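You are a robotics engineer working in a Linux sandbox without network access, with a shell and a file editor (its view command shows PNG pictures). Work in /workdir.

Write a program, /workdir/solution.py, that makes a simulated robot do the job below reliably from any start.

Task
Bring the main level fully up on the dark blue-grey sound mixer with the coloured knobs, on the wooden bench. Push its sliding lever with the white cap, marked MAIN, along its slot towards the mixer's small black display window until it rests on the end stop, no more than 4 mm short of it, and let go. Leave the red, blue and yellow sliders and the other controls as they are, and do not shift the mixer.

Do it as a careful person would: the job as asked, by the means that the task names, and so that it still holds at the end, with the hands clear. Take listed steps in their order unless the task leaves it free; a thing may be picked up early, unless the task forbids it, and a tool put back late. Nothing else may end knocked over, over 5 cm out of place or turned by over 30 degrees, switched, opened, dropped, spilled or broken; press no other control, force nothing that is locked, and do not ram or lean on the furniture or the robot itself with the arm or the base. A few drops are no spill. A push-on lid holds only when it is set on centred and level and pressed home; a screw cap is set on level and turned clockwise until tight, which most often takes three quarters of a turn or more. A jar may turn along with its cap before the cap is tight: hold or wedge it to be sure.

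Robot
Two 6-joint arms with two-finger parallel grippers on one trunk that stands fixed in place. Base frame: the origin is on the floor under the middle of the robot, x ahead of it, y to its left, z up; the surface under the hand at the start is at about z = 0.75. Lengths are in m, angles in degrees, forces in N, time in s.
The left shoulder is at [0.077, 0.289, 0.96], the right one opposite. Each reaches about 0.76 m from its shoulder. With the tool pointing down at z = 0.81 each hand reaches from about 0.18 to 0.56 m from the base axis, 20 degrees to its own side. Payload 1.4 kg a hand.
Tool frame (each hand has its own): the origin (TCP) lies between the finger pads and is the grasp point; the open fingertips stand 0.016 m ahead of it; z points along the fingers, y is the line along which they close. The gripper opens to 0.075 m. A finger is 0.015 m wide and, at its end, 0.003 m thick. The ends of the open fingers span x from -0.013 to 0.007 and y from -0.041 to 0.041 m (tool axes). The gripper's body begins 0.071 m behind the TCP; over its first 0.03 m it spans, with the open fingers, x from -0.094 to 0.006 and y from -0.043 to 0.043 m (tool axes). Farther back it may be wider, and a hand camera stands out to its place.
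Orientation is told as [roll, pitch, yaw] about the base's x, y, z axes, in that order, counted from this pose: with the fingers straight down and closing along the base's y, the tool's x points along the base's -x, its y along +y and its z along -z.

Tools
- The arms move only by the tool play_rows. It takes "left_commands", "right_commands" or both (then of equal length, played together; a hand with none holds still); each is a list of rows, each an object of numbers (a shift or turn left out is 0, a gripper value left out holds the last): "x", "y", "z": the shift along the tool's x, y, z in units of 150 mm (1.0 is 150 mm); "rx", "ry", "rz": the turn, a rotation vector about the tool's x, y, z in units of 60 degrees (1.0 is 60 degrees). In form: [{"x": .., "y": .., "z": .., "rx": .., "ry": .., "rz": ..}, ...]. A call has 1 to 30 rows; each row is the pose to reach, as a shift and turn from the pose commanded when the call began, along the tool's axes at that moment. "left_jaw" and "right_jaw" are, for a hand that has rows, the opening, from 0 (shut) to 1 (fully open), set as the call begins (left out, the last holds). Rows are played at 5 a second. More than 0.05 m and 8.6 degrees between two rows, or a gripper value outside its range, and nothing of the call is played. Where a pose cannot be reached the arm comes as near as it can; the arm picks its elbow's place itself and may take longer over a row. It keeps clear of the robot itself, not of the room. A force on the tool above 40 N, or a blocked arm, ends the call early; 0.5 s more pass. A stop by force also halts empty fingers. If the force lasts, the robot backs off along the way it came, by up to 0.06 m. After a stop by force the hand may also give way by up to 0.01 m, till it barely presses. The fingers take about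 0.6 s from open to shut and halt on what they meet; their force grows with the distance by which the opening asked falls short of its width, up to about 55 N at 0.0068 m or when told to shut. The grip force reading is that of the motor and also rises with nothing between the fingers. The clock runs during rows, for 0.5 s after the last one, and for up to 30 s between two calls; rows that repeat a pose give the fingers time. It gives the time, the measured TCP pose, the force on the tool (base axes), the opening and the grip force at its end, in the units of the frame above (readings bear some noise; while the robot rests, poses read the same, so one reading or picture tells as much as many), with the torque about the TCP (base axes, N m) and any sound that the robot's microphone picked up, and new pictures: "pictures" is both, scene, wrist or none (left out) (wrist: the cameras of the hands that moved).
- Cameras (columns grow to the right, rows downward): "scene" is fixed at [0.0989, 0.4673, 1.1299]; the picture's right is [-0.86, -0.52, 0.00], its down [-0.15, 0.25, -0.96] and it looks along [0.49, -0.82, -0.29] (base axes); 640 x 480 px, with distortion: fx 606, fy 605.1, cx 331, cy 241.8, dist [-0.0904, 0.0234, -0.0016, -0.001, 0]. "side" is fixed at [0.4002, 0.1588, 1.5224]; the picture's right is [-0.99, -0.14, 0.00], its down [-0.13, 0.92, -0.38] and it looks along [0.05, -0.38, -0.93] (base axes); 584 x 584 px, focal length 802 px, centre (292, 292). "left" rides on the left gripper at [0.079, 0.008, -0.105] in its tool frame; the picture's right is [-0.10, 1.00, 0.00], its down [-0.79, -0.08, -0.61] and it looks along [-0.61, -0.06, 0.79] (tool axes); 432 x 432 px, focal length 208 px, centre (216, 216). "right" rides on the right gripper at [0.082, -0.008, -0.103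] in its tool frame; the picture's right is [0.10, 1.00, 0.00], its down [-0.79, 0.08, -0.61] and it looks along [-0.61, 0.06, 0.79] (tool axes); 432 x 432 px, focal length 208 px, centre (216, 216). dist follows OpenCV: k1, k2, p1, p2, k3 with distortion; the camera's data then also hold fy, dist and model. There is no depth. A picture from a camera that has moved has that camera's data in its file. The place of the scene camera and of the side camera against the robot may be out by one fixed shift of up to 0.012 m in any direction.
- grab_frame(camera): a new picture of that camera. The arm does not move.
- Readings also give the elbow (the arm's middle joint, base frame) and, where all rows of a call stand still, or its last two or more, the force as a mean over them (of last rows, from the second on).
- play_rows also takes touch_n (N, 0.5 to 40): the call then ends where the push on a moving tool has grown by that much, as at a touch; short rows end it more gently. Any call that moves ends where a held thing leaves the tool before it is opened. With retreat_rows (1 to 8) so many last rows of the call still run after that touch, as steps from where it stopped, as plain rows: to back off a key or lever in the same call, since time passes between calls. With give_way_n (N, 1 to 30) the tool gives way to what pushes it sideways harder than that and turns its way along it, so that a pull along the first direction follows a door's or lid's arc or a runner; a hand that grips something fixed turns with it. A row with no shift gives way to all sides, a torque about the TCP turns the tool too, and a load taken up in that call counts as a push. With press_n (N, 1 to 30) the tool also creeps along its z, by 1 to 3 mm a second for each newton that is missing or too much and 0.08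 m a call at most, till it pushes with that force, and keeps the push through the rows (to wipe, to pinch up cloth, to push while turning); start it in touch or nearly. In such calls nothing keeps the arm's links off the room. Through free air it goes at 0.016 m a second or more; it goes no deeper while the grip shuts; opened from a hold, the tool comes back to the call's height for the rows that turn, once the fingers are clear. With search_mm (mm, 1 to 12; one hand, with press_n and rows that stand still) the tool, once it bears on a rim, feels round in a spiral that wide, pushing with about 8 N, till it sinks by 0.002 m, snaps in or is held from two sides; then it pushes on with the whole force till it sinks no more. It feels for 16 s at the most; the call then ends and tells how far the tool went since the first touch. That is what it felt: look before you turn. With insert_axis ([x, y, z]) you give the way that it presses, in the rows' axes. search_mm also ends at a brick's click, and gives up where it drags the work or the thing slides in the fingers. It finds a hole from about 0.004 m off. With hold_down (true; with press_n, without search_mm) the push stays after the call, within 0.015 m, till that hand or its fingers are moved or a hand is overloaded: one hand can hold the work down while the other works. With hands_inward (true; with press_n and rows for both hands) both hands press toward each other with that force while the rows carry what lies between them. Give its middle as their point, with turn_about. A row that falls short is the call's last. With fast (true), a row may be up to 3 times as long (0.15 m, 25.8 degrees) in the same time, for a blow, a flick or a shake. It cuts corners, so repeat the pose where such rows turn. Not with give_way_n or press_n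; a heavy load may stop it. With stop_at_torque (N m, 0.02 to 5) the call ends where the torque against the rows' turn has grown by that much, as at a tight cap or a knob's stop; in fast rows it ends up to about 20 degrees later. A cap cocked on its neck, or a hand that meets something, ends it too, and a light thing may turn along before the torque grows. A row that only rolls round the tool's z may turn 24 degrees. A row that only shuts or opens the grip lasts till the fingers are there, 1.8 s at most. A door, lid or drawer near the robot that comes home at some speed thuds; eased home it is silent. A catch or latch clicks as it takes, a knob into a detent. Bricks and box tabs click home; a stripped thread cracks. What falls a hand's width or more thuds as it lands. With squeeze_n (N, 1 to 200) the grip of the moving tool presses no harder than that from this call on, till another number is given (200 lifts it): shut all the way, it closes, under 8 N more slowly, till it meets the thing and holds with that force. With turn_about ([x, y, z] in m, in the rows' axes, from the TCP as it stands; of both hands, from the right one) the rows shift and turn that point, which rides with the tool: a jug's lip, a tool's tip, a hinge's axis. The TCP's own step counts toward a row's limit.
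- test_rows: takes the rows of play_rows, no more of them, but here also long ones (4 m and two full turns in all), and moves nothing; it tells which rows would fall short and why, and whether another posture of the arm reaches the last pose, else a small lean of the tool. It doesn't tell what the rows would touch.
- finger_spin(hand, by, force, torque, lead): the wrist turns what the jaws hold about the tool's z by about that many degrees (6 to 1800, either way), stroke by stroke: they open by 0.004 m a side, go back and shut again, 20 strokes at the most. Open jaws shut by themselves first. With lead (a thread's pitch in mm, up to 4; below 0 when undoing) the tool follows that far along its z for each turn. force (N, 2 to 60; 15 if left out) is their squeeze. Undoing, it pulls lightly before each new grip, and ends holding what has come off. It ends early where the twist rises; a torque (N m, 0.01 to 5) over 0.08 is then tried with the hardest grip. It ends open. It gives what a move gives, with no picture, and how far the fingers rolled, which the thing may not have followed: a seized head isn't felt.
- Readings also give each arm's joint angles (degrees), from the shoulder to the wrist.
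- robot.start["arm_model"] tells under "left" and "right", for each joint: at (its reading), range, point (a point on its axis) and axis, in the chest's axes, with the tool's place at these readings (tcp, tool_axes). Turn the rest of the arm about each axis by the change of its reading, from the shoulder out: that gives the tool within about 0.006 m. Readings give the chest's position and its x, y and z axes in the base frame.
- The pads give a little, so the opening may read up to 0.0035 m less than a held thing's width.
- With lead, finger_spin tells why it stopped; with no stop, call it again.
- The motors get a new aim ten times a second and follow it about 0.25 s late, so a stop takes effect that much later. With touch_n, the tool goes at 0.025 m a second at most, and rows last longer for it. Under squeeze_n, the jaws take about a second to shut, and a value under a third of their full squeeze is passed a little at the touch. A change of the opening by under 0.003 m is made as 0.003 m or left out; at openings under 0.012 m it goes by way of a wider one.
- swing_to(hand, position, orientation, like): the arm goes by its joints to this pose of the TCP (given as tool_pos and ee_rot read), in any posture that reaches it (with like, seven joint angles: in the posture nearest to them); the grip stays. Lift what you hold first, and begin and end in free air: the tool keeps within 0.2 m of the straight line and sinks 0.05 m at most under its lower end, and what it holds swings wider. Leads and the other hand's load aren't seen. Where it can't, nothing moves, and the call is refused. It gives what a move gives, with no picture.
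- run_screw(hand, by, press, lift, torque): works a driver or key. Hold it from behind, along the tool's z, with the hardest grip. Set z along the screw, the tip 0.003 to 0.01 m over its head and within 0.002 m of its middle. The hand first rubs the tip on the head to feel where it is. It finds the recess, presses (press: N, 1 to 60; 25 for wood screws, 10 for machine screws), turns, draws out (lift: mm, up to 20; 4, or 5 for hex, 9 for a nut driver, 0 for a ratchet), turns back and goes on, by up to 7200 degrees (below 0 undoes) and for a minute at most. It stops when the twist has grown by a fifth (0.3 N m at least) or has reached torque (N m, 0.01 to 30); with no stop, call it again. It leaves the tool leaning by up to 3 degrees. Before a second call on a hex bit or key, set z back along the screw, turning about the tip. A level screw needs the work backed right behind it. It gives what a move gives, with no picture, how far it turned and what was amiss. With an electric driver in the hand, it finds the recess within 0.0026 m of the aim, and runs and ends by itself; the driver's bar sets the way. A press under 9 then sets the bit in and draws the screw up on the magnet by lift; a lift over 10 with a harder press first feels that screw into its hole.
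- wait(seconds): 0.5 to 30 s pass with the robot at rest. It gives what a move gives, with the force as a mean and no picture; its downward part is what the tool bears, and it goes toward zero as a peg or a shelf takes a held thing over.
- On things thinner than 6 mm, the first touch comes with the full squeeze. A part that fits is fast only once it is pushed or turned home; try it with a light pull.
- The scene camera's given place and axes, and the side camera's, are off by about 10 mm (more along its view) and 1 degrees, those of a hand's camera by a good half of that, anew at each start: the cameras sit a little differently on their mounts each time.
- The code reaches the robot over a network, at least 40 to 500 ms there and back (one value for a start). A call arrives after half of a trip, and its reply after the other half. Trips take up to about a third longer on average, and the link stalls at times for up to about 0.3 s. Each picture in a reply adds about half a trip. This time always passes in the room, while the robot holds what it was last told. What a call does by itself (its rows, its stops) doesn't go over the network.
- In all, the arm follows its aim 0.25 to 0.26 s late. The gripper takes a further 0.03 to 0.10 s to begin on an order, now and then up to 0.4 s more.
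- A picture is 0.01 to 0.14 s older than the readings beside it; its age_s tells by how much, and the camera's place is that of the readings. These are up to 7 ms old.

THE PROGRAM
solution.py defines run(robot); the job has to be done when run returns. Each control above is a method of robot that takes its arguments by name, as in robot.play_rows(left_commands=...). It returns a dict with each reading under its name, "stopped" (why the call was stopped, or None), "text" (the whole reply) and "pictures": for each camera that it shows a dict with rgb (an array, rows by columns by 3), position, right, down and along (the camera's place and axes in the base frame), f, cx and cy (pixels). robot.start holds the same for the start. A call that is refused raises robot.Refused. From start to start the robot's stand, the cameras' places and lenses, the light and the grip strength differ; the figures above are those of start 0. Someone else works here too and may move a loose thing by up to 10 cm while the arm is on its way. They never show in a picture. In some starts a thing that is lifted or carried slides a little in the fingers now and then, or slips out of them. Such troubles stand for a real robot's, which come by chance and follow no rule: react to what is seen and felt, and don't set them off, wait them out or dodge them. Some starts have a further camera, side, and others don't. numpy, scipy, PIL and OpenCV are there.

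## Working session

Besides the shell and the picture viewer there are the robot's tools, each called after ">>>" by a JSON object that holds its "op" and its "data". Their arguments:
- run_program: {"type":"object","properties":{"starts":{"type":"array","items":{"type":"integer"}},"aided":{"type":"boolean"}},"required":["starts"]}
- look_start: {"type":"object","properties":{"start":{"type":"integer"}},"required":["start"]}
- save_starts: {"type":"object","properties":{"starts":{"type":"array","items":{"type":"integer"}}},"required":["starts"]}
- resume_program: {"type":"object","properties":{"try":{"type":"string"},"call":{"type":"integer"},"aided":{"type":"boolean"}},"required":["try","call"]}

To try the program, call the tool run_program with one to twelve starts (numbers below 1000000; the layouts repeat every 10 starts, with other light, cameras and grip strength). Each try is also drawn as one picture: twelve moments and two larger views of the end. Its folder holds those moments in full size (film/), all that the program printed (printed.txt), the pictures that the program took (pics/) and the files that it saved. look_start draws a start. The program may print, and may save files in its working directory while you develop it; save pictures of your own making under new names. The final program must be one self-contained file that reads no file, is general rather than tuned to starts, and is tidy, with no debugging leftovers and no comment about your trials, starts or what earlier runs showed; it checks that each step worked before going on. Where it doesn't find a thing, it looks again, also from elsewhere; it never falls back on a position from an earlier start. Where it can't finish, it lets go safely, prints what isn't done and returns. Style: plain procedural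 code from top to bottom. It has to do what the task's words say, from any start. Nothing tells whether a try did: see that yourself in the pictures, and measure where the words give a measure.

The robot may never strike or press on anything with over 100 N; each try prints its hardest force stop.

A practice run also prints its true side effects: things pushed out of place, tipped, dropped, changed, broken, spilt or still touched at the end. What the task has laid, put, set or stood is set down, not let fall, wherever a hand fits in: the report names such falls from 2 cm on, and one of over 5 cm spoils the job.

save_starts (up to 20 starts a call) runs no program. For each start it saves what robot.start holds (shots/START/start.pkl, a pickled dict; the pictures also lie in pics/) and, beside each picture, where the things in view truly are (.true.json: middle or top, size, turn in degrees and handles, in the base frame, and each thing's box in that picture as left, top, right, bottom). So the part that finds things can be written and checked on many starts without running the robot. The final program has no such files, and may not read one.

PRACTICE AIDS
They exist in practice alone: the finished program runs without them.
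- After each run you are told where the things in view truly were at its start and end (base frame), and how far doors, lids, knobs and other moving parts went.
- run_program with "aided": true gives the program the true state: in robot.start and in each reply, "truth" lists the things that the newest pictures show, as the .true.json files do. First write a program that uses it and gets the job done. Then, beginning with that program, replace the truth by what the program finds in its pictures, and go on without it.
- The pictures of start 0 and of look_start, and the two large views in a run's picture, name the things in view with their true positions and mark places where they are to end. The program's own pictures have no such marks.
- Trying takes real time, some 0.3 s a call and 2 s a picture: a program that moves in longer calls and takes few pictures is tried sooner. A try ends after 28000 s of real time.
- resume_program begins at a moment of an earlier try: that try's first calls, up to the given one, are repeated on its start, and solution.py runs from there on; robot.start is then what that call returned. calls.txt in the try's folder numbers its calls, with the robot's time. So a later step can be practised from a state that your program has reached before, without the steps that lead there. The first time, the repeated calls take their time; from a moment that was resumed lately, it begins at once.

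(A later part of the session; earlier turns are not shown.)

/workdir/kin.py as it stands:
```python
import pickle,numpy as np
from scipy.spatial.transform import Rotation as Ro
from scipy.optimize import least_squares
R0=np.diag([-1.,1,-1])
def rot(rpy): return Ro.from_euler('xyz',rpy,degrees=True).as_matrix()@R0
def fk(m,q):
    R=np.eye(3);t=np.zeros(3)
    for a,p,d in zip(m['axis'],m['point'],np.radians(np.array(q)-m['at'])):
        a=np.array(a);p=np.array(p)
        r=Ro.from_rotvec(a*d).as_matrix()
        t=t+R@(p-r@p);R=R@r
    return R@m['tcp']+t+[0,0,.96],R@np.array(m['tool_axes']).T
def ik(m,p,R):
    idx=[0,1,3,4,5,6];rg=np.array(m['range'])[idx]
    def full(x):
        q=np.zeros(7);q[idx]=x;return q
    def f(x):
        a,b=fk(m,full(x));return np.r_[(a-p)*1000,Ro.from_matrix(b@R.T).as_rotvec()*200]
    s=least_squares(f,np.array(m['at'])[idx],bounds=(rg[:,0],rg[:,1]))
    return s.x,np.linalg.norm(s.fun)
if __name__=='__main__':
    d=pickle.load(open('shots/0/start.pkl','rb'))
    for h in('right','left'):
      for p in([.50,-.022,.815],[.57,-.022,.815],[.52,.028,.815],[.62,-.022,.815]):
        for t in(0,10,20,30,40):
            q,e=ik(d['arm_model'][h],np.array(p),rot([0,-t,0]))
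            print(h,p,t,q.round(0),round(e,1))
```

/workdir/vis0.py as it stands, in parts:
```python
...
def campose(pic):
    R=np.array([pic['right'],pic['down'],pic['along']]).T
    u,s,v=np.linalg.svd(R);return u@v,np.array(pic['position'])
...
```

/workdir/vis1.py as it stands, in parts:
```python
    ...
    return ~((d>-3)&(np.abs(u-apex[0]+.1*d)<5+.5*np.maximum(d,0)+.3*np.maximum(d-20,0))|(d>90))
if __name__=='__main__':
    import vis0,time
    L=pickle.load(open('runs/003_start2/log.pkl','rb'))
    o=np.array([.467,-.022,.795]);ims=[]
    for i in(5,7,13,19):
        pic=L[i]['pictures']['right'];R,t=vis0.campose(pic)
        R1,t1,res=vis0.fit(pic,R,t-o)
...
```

View /workdir/view/a.png

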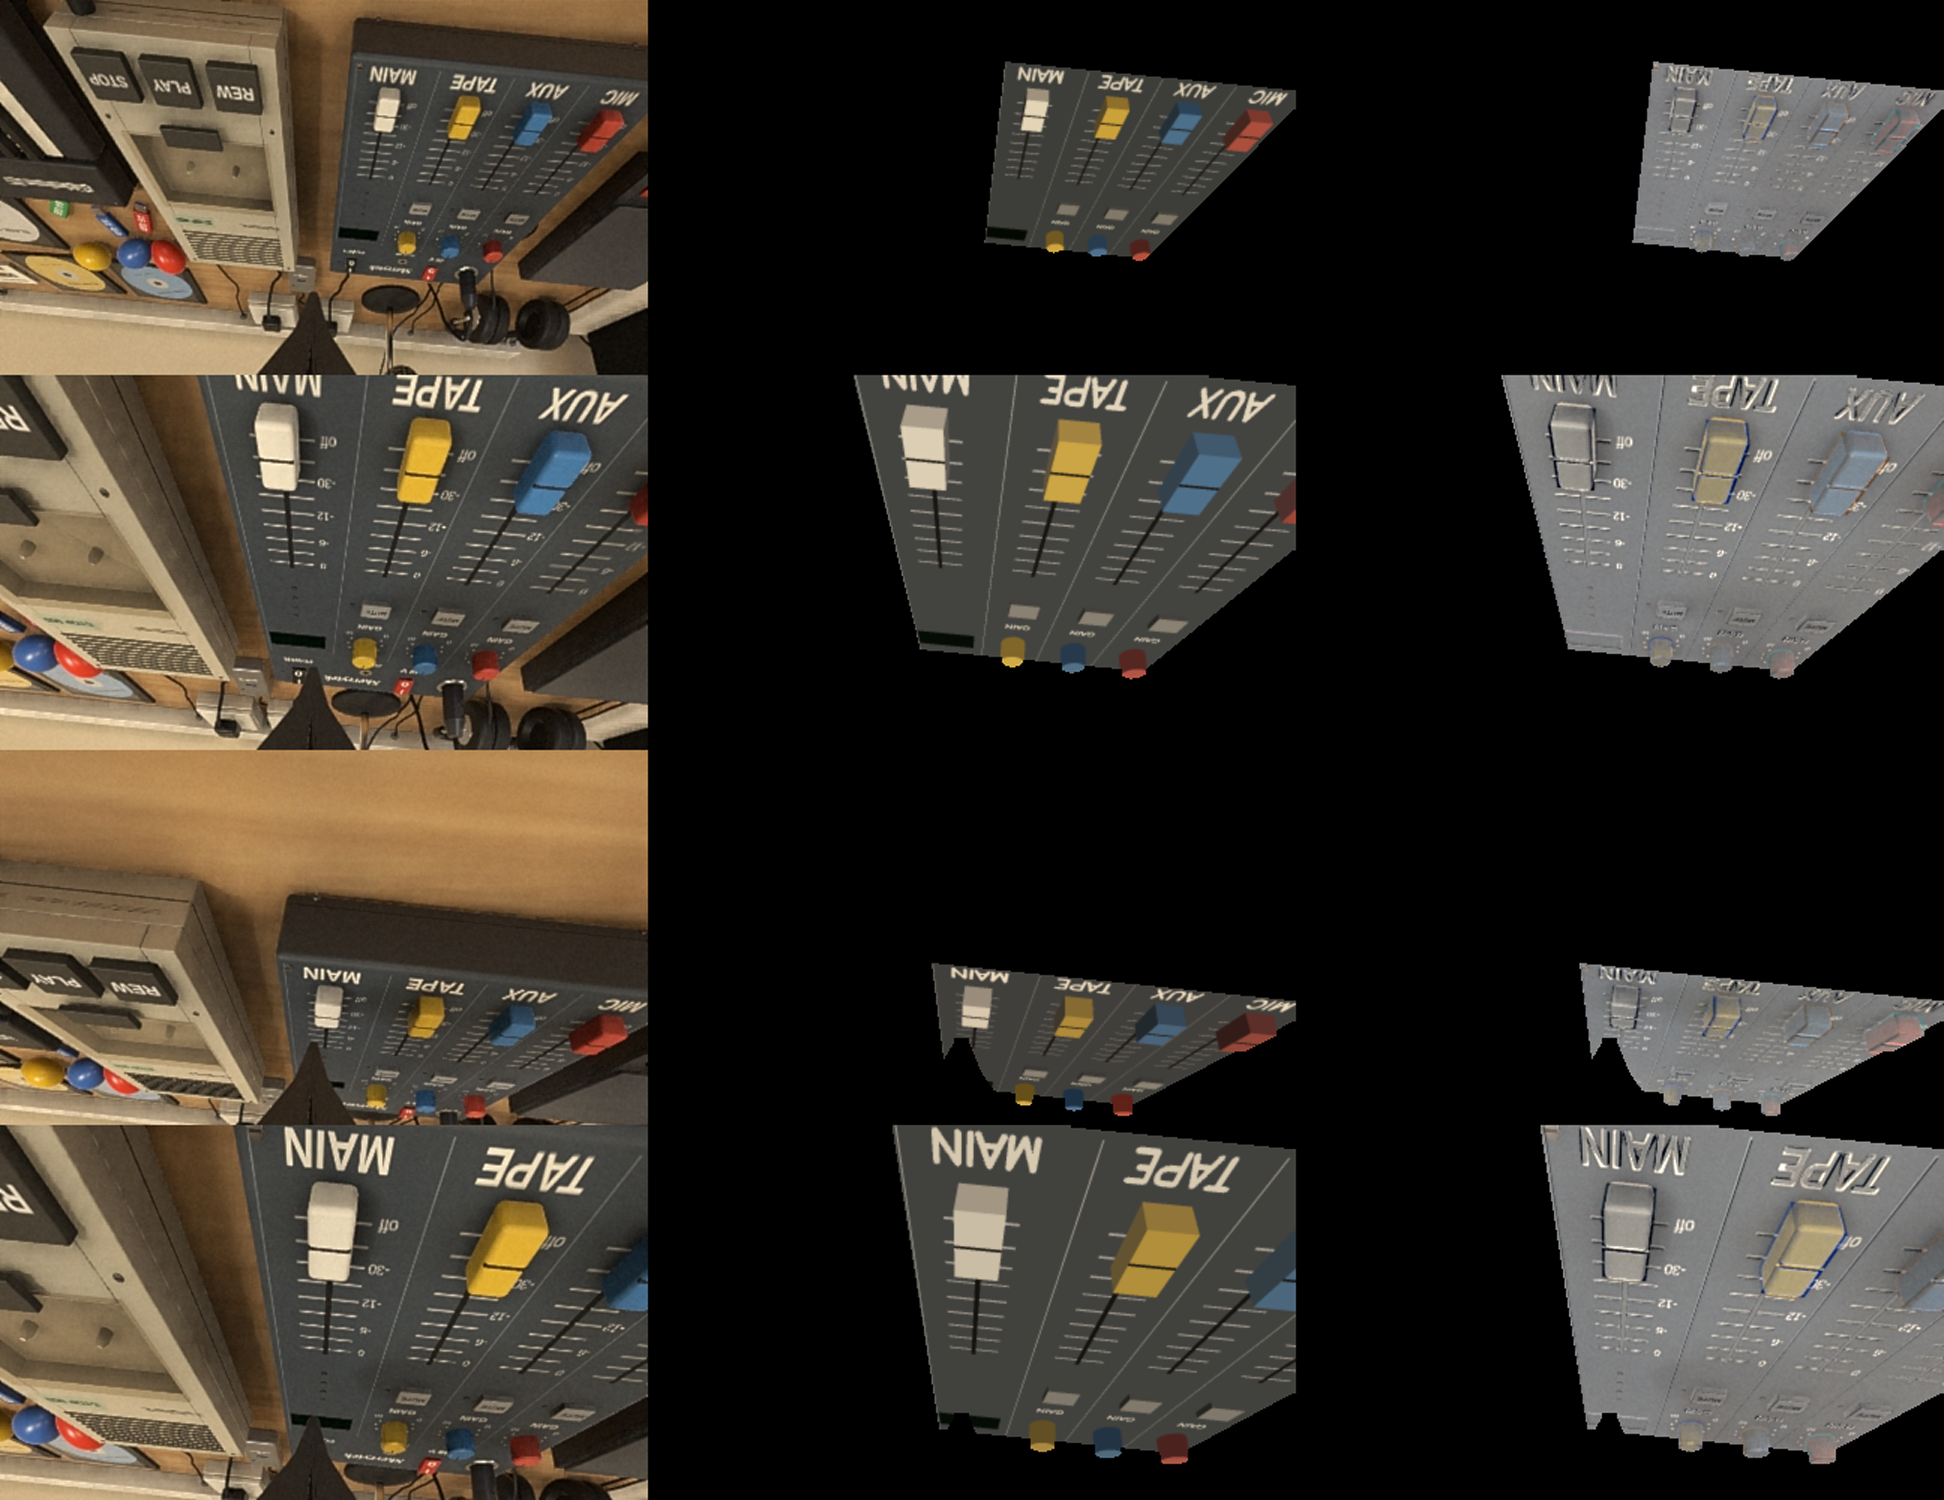

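```bash
cd /workdir; cat > vis2.py <<'E'
import numpy as np, cv2, pickle
from scipy.spatial.transform import Rotation
TRAVEL = 0.060
D=dict(y1=.052,dy=.046,cx=.010,cy=.0065,cz=.013,c0=.001,cr=.0015,inset=.96,kx=.134,kr=.0088,kz=.017,mx=.090,mlx=.006,mly=.009,mz=.004,
       d0=.129,d1=.1465,dw=.0217,s0=-.004,s1=.0635,sw=.001,tick=.012,l0=-.0215,l1=-.0135,w0=.014,w1=.0143,w2=.0115,w3=.010,sep0=-.023,sep=-.023,gx=.1125,tx=0.,lyo=0.)
TEXEL=0.0002
PANEL=(-0.023,0.160,-0.024,0.168)
FINE=3
def lanes(): return [0,D['y1'],D['y1']+D['dy'],D['y1']+2*D['dy']]
def make_print():
    img=np.ones((round((PANEL[1]-PANEL[0])/TEXEL),round((PANEL[3]-PANEL[2])/TEXEL)),np.uint8)
    def area(x0,x1,y,half):
        return img[round((PANEL[1]-x1)/TEXEL):round((PANEL[1]-x0)/TEXEL),round((PANEL[3]-y-half)/TEXEL):round((PANEL[3]-y+half)/TEXEL)]
    def write(text,a,ink):
        s=np.zeros((120,400),np.uint8);cv2.putText(s,text,(20,90),cv2.FONT_HERSHEY_SIMPLEX,3,255,11)
        x,y,w,h=cv2.boundingRect(s)
        a[cv2.resize(s[y:y+h,x:x+w],a.shape[::-1])>127]=ink
    for i,(name,y) in enumerate(zip(("MAIN","TAPE","AUX","MIC"),lanes())):
        write(name,area(D['l0'],D['l1'],y+D['lyo'],D[f'w{i}']),2)
        for x in np.linspace(0,TRAVEL,9)+D['tx']: area(x-.0004,x+.0004,y,D['tick'])[:]=3
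        area(D['s0'],D['s1'],y,D['sw'])[:]=4
        if y: write('GAIN',area(D['gx']-.0025,D['gx']+.0025,y,.0085),2)
        area(-.022,.158,y+(D['sep'] if y else D['sep0']),.0002)[:]=1+2*SEP
    area(D['d0'],D['d1'],0,D['dw'])[:]=5
    return img
SEP=0
PRINT=make_print()
def project(P,R,t,pic):
    q=(np.asarray(P)-t)@R
    return q[...,:2]/q[...,2:]*pic['f']+[pic['cx'],pic['cy']]
ANG=np.radians(np.arange(11.25,360,22.5));DISC=np.c_[np.cos(ANG),np.sin(ANG)]
def solids(levels):
    out=[]
    for i,(y,l) in enumerate(zip(lanes(),levels)):
        out.append(([l,y],np.sign(DISC)*[D['cx']-D['cr'],D['cy']-D['cr']]+DISC*D['cr'],D['c0'],D['cz'],6+2*i))
        if y:
            out.append(([D['kx'],y],DISC*D['kr'],0,D['kz'],12+2*i))
            out.append(([D['mx'],y],np.sign(DISC)*[D['mlx'],D['mly']],0,D['mz'],20))
    return out
NL=22
def draw(R,t,levels,pic):
    h,w=pic['rgb'].shape[:2]
    K=np.array([[pic['f']*FINE,0,pic['cx']*FINE-.5],[0,pic['f']*FINE,pic['cy']*FINE-.5],[0,0,1]])
    A=np.array([[0,-TEXEL,PANEL[1]-TEXEL/2-t[0]],[-TEXEL,0,PANEL[3]-TEXEL/2-t[1]],[0,0,-t[2]]])
    lab=cv2.warpPerspective(PRINT,K@R.T@A,(w*FINE,h*FINE),flags=cv2.INTER_NEAREST)
    def fill(P,c):
        if ((P-t)@R[:,2]).min()<0.01: return
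        u=np.round((project(P,R,t,pic)*FINE-.5)*16).astype(np.int32)
        cv2.fillConvexPoly(lab,cv2.convexHull(u),int(c),cv2.LINE_8,4)
    for c0,o,z0,z1,c in sorted(solids(levels),key=lambda s:-np.linalg.norm(s[0]-t[:2])):
        lo=np.c_[o+c0,np.full(len(o),z0)];hi=np.c_[o*D['inset']+c0,np.full(len(o),z1)]
        fill(np.r_[lo,hi],c)
        fill(hi,c+1)
        if c<14: fill((hi-hi.mean(0))*[.03,1,1]+hi.mean(0),4)
    return lab
HEIGHT=np.zeros(NL,np.float32);HEIGHT[6:14]=np.tile([.007,.013],4);HEIGHT[14:20]=np.tile([.009,.017],3);HEIGHT[20:]=.003
def shrink(a): return cv2.resize(a,None,fx=1/FINE,fy=1/FINE,interpolation=cv2.INTER_AREA)
def refine(pic,R,t,levels,free,sig=((3,3),(1.5,3),(.8,4)),dbg=False,fixlev=False):
    H_=250
    pic=dict(pic,rgb=pic['rgb'][:H_]);free=free[:H_]
    img=pic['rgb'].astype(np.float32)/255
    levels=np.array(levels,float)
    v,u=np.mgrid[:H_,:432]
    for s,n in sig:
      for it in range(n):
        lab=draw(R,t,levels,pic)
        mid=lab[FINE//2::FINE,FINE//2::FINE]
        m=(cv2.erode((mid>0).astype(np.uint8),np.ones((3,3)))>0)&free
        if m.sum()<500: return R,t,levels,0
        mf=m.astype(np.float32)[...,None]
        n1=cv2.GaussianBlur(mf,(0,0),s)[m][:,None];n2=cv2.blur(mf,(21,21))[m][:,None]
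        def band(a):
            a=a*mf
            return cv2.GaussianBlur(a,(0,0),s)[m]/n1-cv2.blur(a,(21,21))[m]/n2
        Y=band(img)
        if it==0:
            B=band(np.dstack([shrink((lab==k).astype(np.uint8)*255) for k in range(NL)]).astype(np.float32)/255)[:,2:]
            pal=np.zeros((256,1,3),np.float32)
            pal[2:NL,0]=np.linalg.solve(B.T@B+1e-2*np.eye(NL-2),B.T@Y)
        model=shrink(cv2.LUT(cv2.merge([lab]*3),pal))
        e=Y-band(model)
        gy,gx=[band(g) for g in np.gradient(model,axis=(0,1))]
        x=(u[m]+.5-pic['cx'])/pic['f'];y=(v[m]+.5-pic['cy'])/pic['f']
        iz=np.clip((R[2,0]*x+R[2,1]*y+R[2,2])/(cv2.dilate(HEIGHT[mid],np.ones((3,3)))[m]-t[2]),0,100)
        o=np.zeros_like(x)
        flow=[(x*y,1+y*y),(-1-x*x,-x*y),(y,-x),(-iz,o),(o,-iz),(x*iz,y*iz)]
        a=R[0]
        for i in range(4):
            on=cv2.dilate((mid//2==3+i).astype(np.uint8),np.ones((5,5)))[m]*iz*(not fixlev)
            flow.append((on*(a[0]-x*a[2]),on*(a[1]-y*a[2])))
        F=np.array(flow,np.float32).T*-pic['f']
        J=np.stack([gx,gy],2)@F
        en=np.linalg.norm(e,axis=1);w=1/(1+(en/(4*np.median(en)+1e-3))**2)
        Jw=(J*w[:,None,None]).reshape(-1,10).astype(float);J=J.reshape(-1,10)
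        H=Jw.T@J+np.diag([1]*3+[100]*7)*1.0
        d=np.linalg.solve(H,Jw.T@e.ravel())
        t=t+R@d[3:6];R=R@Rotation.from_rotvec(d[:3]).as_matrix();levels=levels+d[6:]
        q=1-(e**2).sum()/(Y**2).sum()
        if dbg: print(s,q.round(3),np.degrees(d[:3]).round(2),(d[3:]*1000).round(2))
    base=np.median(img[m&(mid==1)],0);E=np.zeros_like(img);E[m]=e
    refine.vis=(np.hstack([img,(model+base)*mf,(.5+1.5*E)*mf]).clip(0,1)[...,::-1]*255).astype(np.uint8)
    return R,t,levels,q
def finger_free(apex):
    v,u=np.mgrid[:432,:432]
    d=v-apex[1]
    return ~((d>-3)&(np.abs(u-apex[0]+.1*d)<5+.5*np.maximum(d,0)+.3*np.maximum(d-20,0))|(d>90))
if __name__=='__main__':
    import vis0,time
    L=pickle.load(open('runs/003_start2/log.pkl','rb'))
    o=np.array([.467,-.022,.795]);S=[];free=finger_free((208.7,194.5))
    for i in(5,6,7,13,17,22,23):
        pic=L[i]['pictures']['right'];R,t=vis0.campose(pic)
        R1,t1,res=vis0.fit(pic,R,t-o)
        t0=time.time()
        R2,t2,lv,q=refine(pic,R1,t1,[0]*4,free,fixlev=True)
        print(i,(t2-t1)*1000,lv*1000,q,time.time()-t0)
        S.append([pic,R2,t2])
    def score(n=1,upd=False):
        global PRINT
        PRINT=make_print();tot=0
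        for s in S:
            R,t,lv,q=refine(*s,[0]*4,free,sig=((.8,n),),fixlev=True);tot+=q
            if upd:s[1:]=R,t
        return tot/len(S)
    for rnd in range(3):
        score(5,True);best=score()
        for k in D:
            if k in('kx','dy','mx','sep','sep0','s0'):continue
            st=.03 if k=='inset' else .0004 if rnd==0 else .0002
            for sg in(1,-1):
                ok=False
                while True:
                    D[k]+=sg*st;sc=score()
                    if sc>best+2e-5:best=sc;ok=True
                    else: D[k]-=sg*st;break
                if ok:break
        print(best,{k:round(v,4) for k,v in D.items()},flush=True)
    ims=[];PRINT=make_print()
    for s in S:
        print(refine(*s,[0]*4,free)[2:]);ims.append(refine.vis)
    cv2.imwrite('view/a.png',cv2.resize(np.vstack([ims[i] for i in(0,2,4,6)]),None,fx=1.5,fy=1.5,interpolation=cv2.INTER_CUBIC))
E
time python3 vis2.py
```

```text
5 [-2.074   1.9185  1.0622] [0. 0. 0. 0.] 0.8539953 0.9137835502624512
6 [-2.3274  1.1718  1.0233] [0. 0. 0. 0.] 0.7744496 1.162869930267334
7 [-2.6473  1.9676  1.171 ] [0. 0. 0. 0.] 0.7415632 1.3158717155456543
13 [-2.573   2.1307  1.9645] [0. 0. 0. 0.] 0.8153299 0.7405049800872803
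17 [-1.3997  1.6609  0.3625] [0. 0. 0. 0.] 0.7804035 0.9673416614532471
22 [-1.35    0.2127  0.2122] [0. 0. 0. 0.] 0.8151666 0.9984095096588135
23 [-1.1691  1.0701  0.3553] [0. 0. 0. 0.] 0.77438587 0.9551644325256348
0.8361187 {'y1': 0.052, 'dy': 0.046, 'cx': 0.0108, 'cy': 0.0065, 'cz': 0.0126, 'c0': 0.0018, 'cr': 0.0011, 'inset': 0.96, 'kx': 0.134, 'kr': 0.0088, 'kz': 0.0162, 'mx': 0.09, 'mlx': 0.0064, 'mly': 0.009, 'mz': 0.004, 'd0': 0.1298, 'd1': 0.1469, 'dw': 0.0217, 's0': -0.004, 's1': 0.0635, 'sw': 0.0014, 'tick': 0.012, 'l0': -0.0215, 'l1': -0.0131, 'w0': 0.014, 'w1': 0.0151, 'w2': 0.0115, 'w3': 0.0096, 'sep0': -0.023, 'sep': -0.023, 'gx': 0.1125, 'tx': 0.0, 'lyo': 0.0}
0.8466841 {'y1': 0.052, 'dy': 0.046, 'cx': 0.011, 'cy': 0.0063, 'cz': 0.0128, 'c0': 0.002, 'cr': 0.0013, 'inset': 0.96, 'kx': 0.134, 'kr': 0.0088, 'kz': 0.0162, 'mx': 0.09, 'mlx': 0.0064, 'mly': 0.0092, 'mz': 0.004, 'd0': 0.1298, 'd1': 0.1469, 'dw': 0.0217, 's0': -0.004, 's1': 0.0635, 'sw': 0.0012, 'tick': 0.012, 'l0': -0.0215, 'l1': -0.0131, 'w0': 0.0138, 'w1': 0.0149, 'w2': 0.0117, 'w3': 0.0094, 'sep0': -0.023, 'sep': -0.023, 'gx': 0.1125, 'tx': 0.0, 'lyo': 0.0}
0.84849775 {'y1': 0.052, 'dy': 0.046, 'cx': 0.011, 'cy': 0.0063, 'cz': 0.013, 'c0': 0.002, 'cr': 0.0011, 'inset': 0.96, 'kx': 0.134, 'kr': 0.0088, 'kz': 0.0162, 'mx': 0.09, 'mlx': 0.0066, 'mly': 0.0092, 'mz': 0.004, 'd0': 0.1298, 'd1': 0.1469, 'dw': 0.0217, 's0': -0.004, 's1': 0.0635, 'sw': 0.0012, 'tick': 0.012, 'l0': -0.0215, 'l1': -0.0131, 'w0': 0.0138, 'w1': 0.0149, 'w2': 0.0117, 'w3': 0.0094, 'sep0': -0.023, 'sep': -0.023, 'gx': 0.1125, 'tx': 0.0, 'lyo': 0.0}
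(array([-0.    , -0.0002, -0.0007, -0.0006]), np.float32(0.89421415))
(array([-0.0001, -0.0001, -0.0002, -0.0002]), np.float32(0.8411782))
(array([-0.0001, -0.0001, -0.    , -0.0003]), np.float32(0.81604755))
(array([ 0.0005,  0.0002, -0.0012, -0.0007]), np.float32(0.8503247))
(array([ 0.0001,  0.0003,  0.0001, -0.0003]), np.float32(0.8279004))
(array([-0.0001, -0.0004, -0.0002, -0.0001]), np.float32(0.8631786))
(array([-0.0002, -0.0004, -0.0003,  0.    ]), np.float32(0.8577573))
real	2m41.196s
user	5m0.898s
sys	0m6.546s
```

View /workdir/view/a.png

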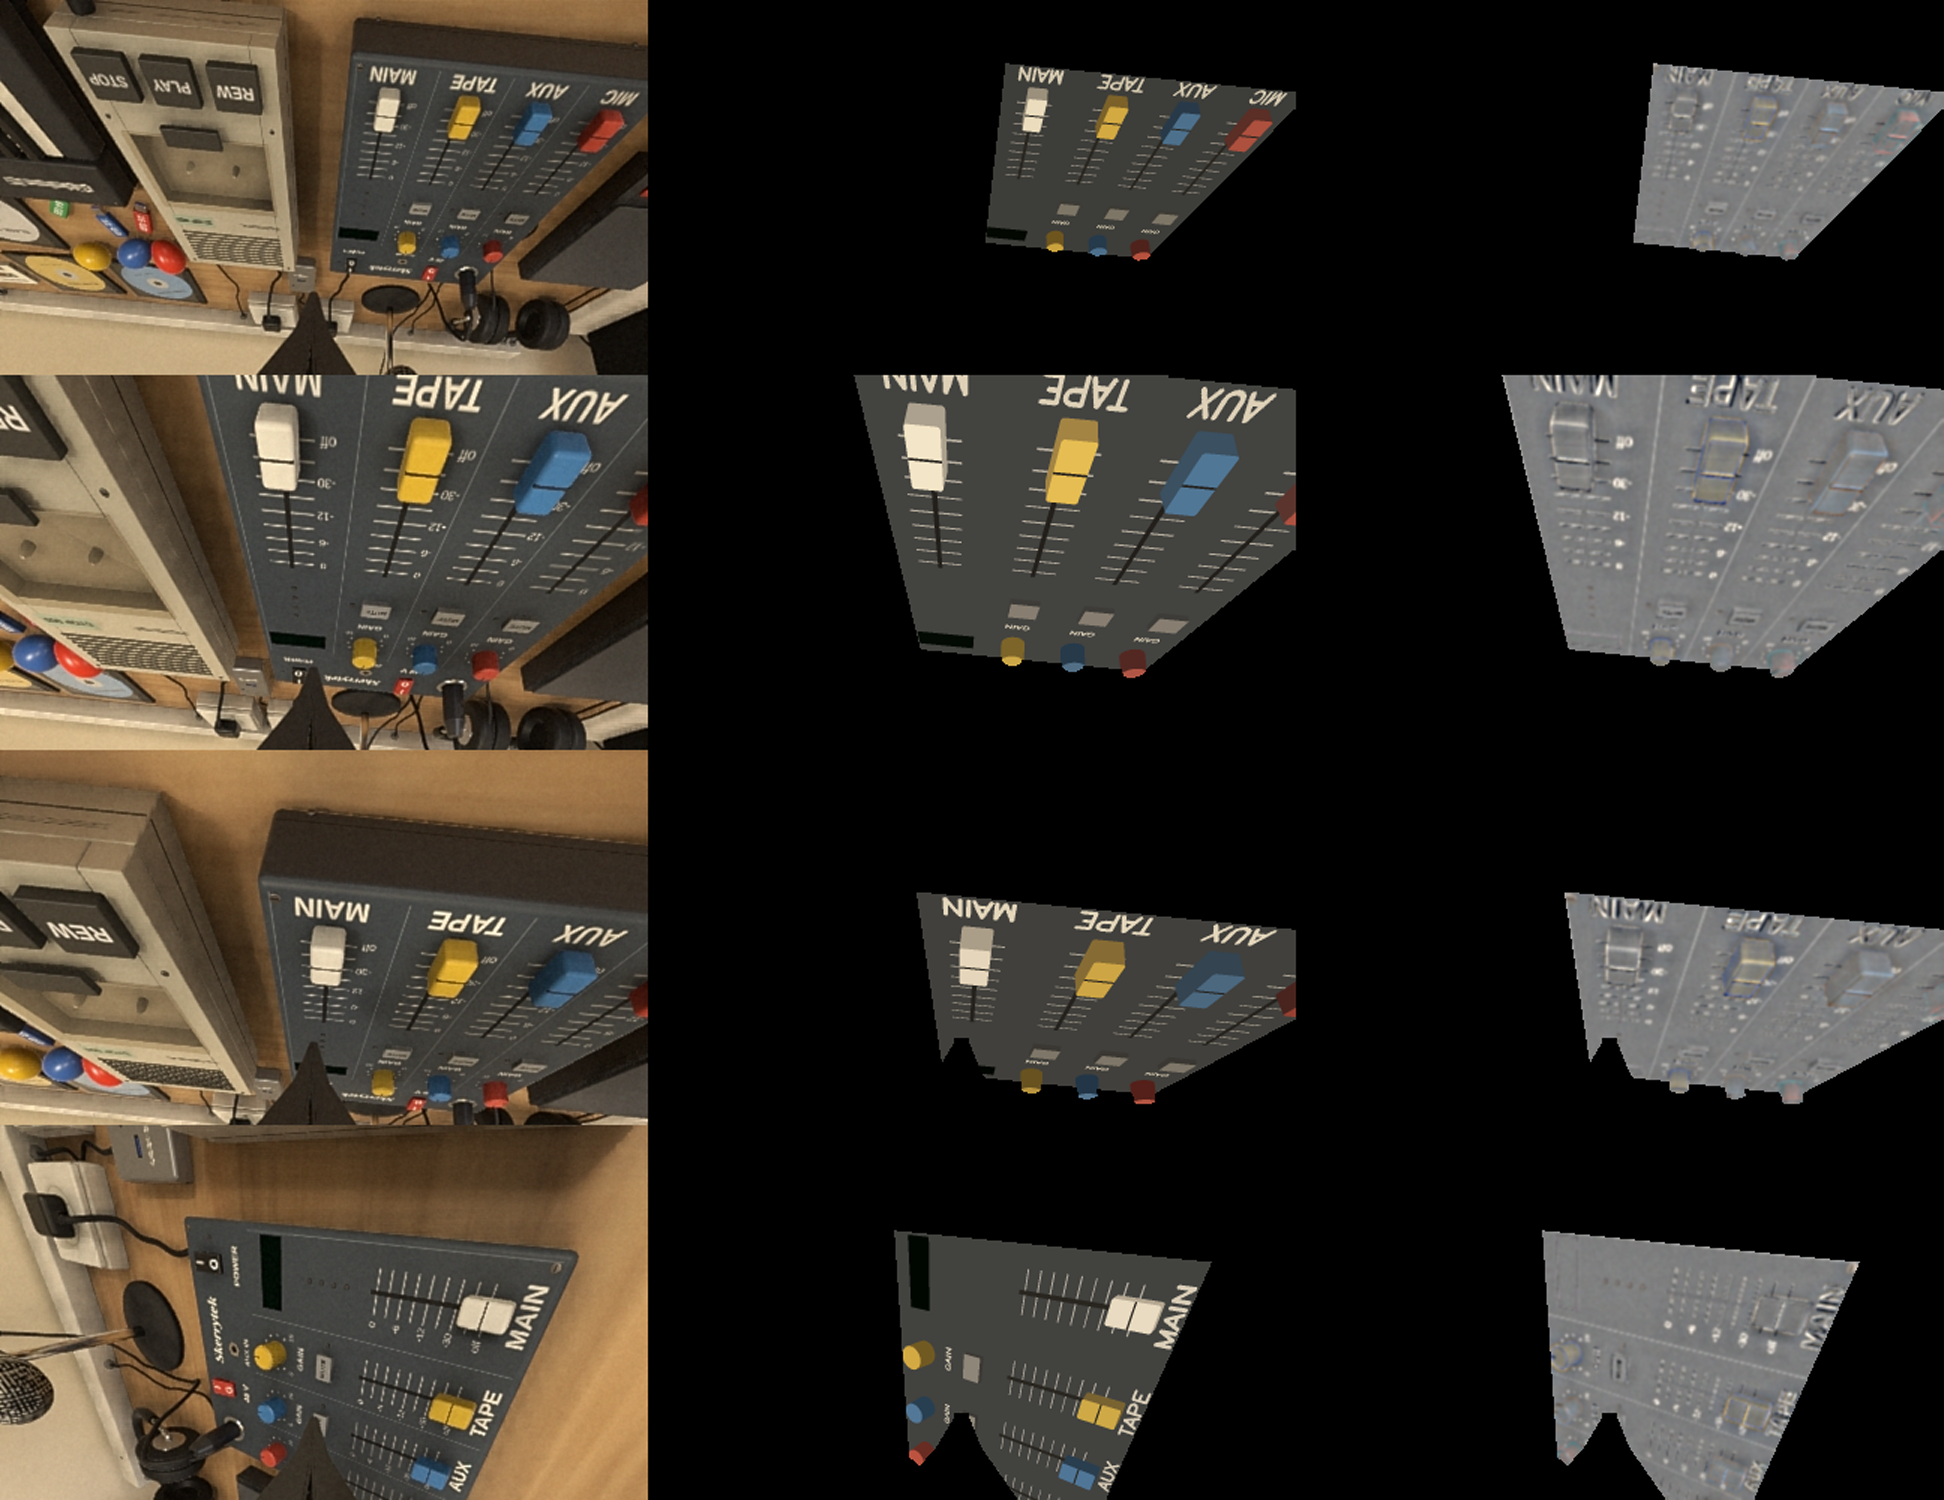

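```bash
cd /workdir; cat > an2.py <<'E'
import pickle,json,numpy as np,cv2
from collections import defaultdict
np.set_printoptions(precision=2,suppress=True,linewidth=200)
S=defaultdict(list)
for s in range(20):
    d=pickle.load(open(f'shots/{s}/start.pkl','rb'))
    for c in('left','right','side','scene'):
        im=d['pictures'][c]['rgb'];hsv=cv2.cvtColor(im.astype(np.float32)/255,cv2.COLOR_RGB2HSV)
        if c in('left','right'): S['wood'].append(np.median(hsv[120:170,150:280].reshape(-1,3),0))
        for t in json.load(open(f'shots/{s}/pics/000_{c}.true.json'))['things']:
            if ('fader' in t['name'] or 'gain' in t['name']) and 'box' in t:
                l,tp,r,b=t['box'];u,v=(l+r)//2,(tp+b)//2
                p=hsv[v-2:v+3,u-2:u+3].reshape(-1,3).copy();p[p[:,0]>300,0]-=360
                if len(p): S[t['name'].split()[0]+(' wrist' if c in('left','right') else ' fixed')].append(np.median(p,0))
for k,v in sorted(S.items()): print(k,len(v),*np.percentile(v,[0,10,50,90,100],axis=0).T)
from kin import *
m=d['arm_model']['right'];idx=[0,1,3,4,5,6]
lo=np.array([-.25,-.8,-.8,-.55,-.55,-.3]);hi=np.array([.12,1.15,.8,.65,.18,.25])
def sim(path):
    q=None;out=[]
    for p in path:
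        qc,_=ik(m,np.array(p),rot([0,-30,0]));q=qc.copy() if q is None else np.clip(q,qc+lo,qc+hi)
        f=np.zeros(7);f[idx]=q;a,R=fk(m,f);out.append(a+R@[.006,0,.016])
    return np.array(out)
for x in(.505,.555):
  for dv in([0,0,.03],[-.005,0,.03],[-.01,0,.03],[-.015,0,.03],[-.02,0,.03]):
    path=[[x-.03+.01*i,-.022,.81] for i in range(4)]+[np.array([x,-.022,.81])+np.array(dv)*i/6 for i in range(1,7)]
    o=sim(path);o=(o[4:]-o[3])*1000
    print(x,dv,'x',o[:,0],'y',o[:,1],'z',o[:,2])
E
python3 an2.py
```

```text
aux fixed 34 [203.33 205.08 209.45 211.05 212.2 ] [0.33 0.46 0.52 0.6  0.7 ] [0.09 0.13 0.37 0.56 0.65]
aux wrist 35 [207.37 208.18 209.33 211.11 211.58] [0.42 0.47 0.52 0.58 0.61] [0.24 0.34 0.42 0.54 0.6 ]
main fixed 40 [31.25 33.96 37.66 44.56 68.57] [0.11 0.13 0.22 0.31 0.39] [0.2  0.32 0.67 0.87 0.96]
main wrist 17 [30.   31.   36.36 40.   55.71] [0.11 0.16 0.22 0.26 0.31] [0.5  0.55 0.66 0.8  0.9 ]
mic fixed 30 [ 5.    7.09  8.43  9.52 10.67] [0.63 0.69 0.74 0.83 0.84] [0.1  0.19 0.45 0.69 0.75]
mic wrist 38 [6.6  7.6  8.42 9.2  9.44] [0.63 0.66 0.72 0.76 0.83] [0.22 0.36 0.55 0.69 0.71]
tape fixed 39 [38.57 40.   42.19 43.87 46.67] [0.56 0.71 0.76 0.84 0.87] [0.17 0.24 0.64 0.78 0.89]
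tape wrist 31 [38.29 39.8  42.41 44.58 45.68] [0.64 0.68 0.73 0.76 0.79] [0.46 0.48 0.65 0.82 0.87]
wood 40 [27.27 28.29 30.7  32.21 34.58] [0.49 0.5  0.53 0.57 0.6 ] [0.47 0.52 0.58 0.68 0.76]
0.505 [0, 0, 0.03] x [-1.01 -1.94 -2.79 -3.57 -4.18 -4.05] y [-0.7  -1.35 -1.95 -2.5  -2.92 -2.83] z [ 1.18  2.5   3.97  5.59  7.77 12.75]
0.505 [-0.005, 0, 0.03] x [-1.97 -3.88 -5.7  -6.73 -7.21 -7.69] y [-1.38 -2.71 -3.98 -4.7  -5.03 -5.37] z [-0.2  -0.26 -0.17  2.81  7.8  12.79]
0.505 [-0.01, 0, 0.03] x [ -2.23  -4.52  -6.31  -7.49  -8.96 -10.55] y [-1.56 -3.15 -4.41 -4.32 -4.08 -3.85] z [-0.79 -1.56 -0.26  5.08 10.28 15.34]
0.505 [-0.015, 0, 0.03] x [ -1.83  -3.74  -4.78  -5.75  -7.94 -10.52] y [-1.28 -2.61 -1.78 -0.46  0.08  0.34] z [-0.65 -1.3   4.14 10.94 16.39 21.41]
0.505 [-0.02, 0, 0.03] x [ -1.44  -3.06  -5.4   -8.85 -12.3  -15.76] y [-1.   -1.21 -0.21  0.13  0.47  0.81] z [-0.51  0.13  6.36 11.37 16.39 21.41]
0.555 [0, 0, 0.03] x [-0.75 -1.41 -2.   -2.49 -2.91 -3.24] y [-0.47 -0.88 -1.24 -1.55 -1.8  -2.01] z [ 2.01  4.22  6.66  9.33 12.23 15.38]
0.555 [-0.005, 0, 0.03] x [-1.94 -3.8  -5.58 -7.03 -7.54 -8.05] y [-1.2  -2.36 -3.46 -4.37 -4.68 -5.  ] z [-0.18 -0.17  0.03  1.36  6.36 11.36]
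0.555 [-0.01, 0, 0.03] x [-1.77 -3.63 -4.86 -5.25 -6.22 -7.36] y [-1.1  -2.25 -3.02 -3.1  -2.58 -2.15] z [-0.63 -1.26  0.84  6.94 12.84 18.54]
0.555 [-0.015, 0, 0.03] x [ -1.07  -2.24  -3.55  -6.08  -8.62 -11.16] y [-0.66 -1.39 -1.48 -1.36 -1.12 -0.88] z [-0.38 -0.77  5.29 10.3  15.32 20.34]
0.555 [-0.02, 0, 0.03] x [ -0.37  -2.73  -6.12  -9.52 -12.92 -16.32] y [-0.23 -1.53 -1.38 -1.07 -0.76 -0.44] z [-0.13  0.27  5.29 10.31 15.34 20.36]
```

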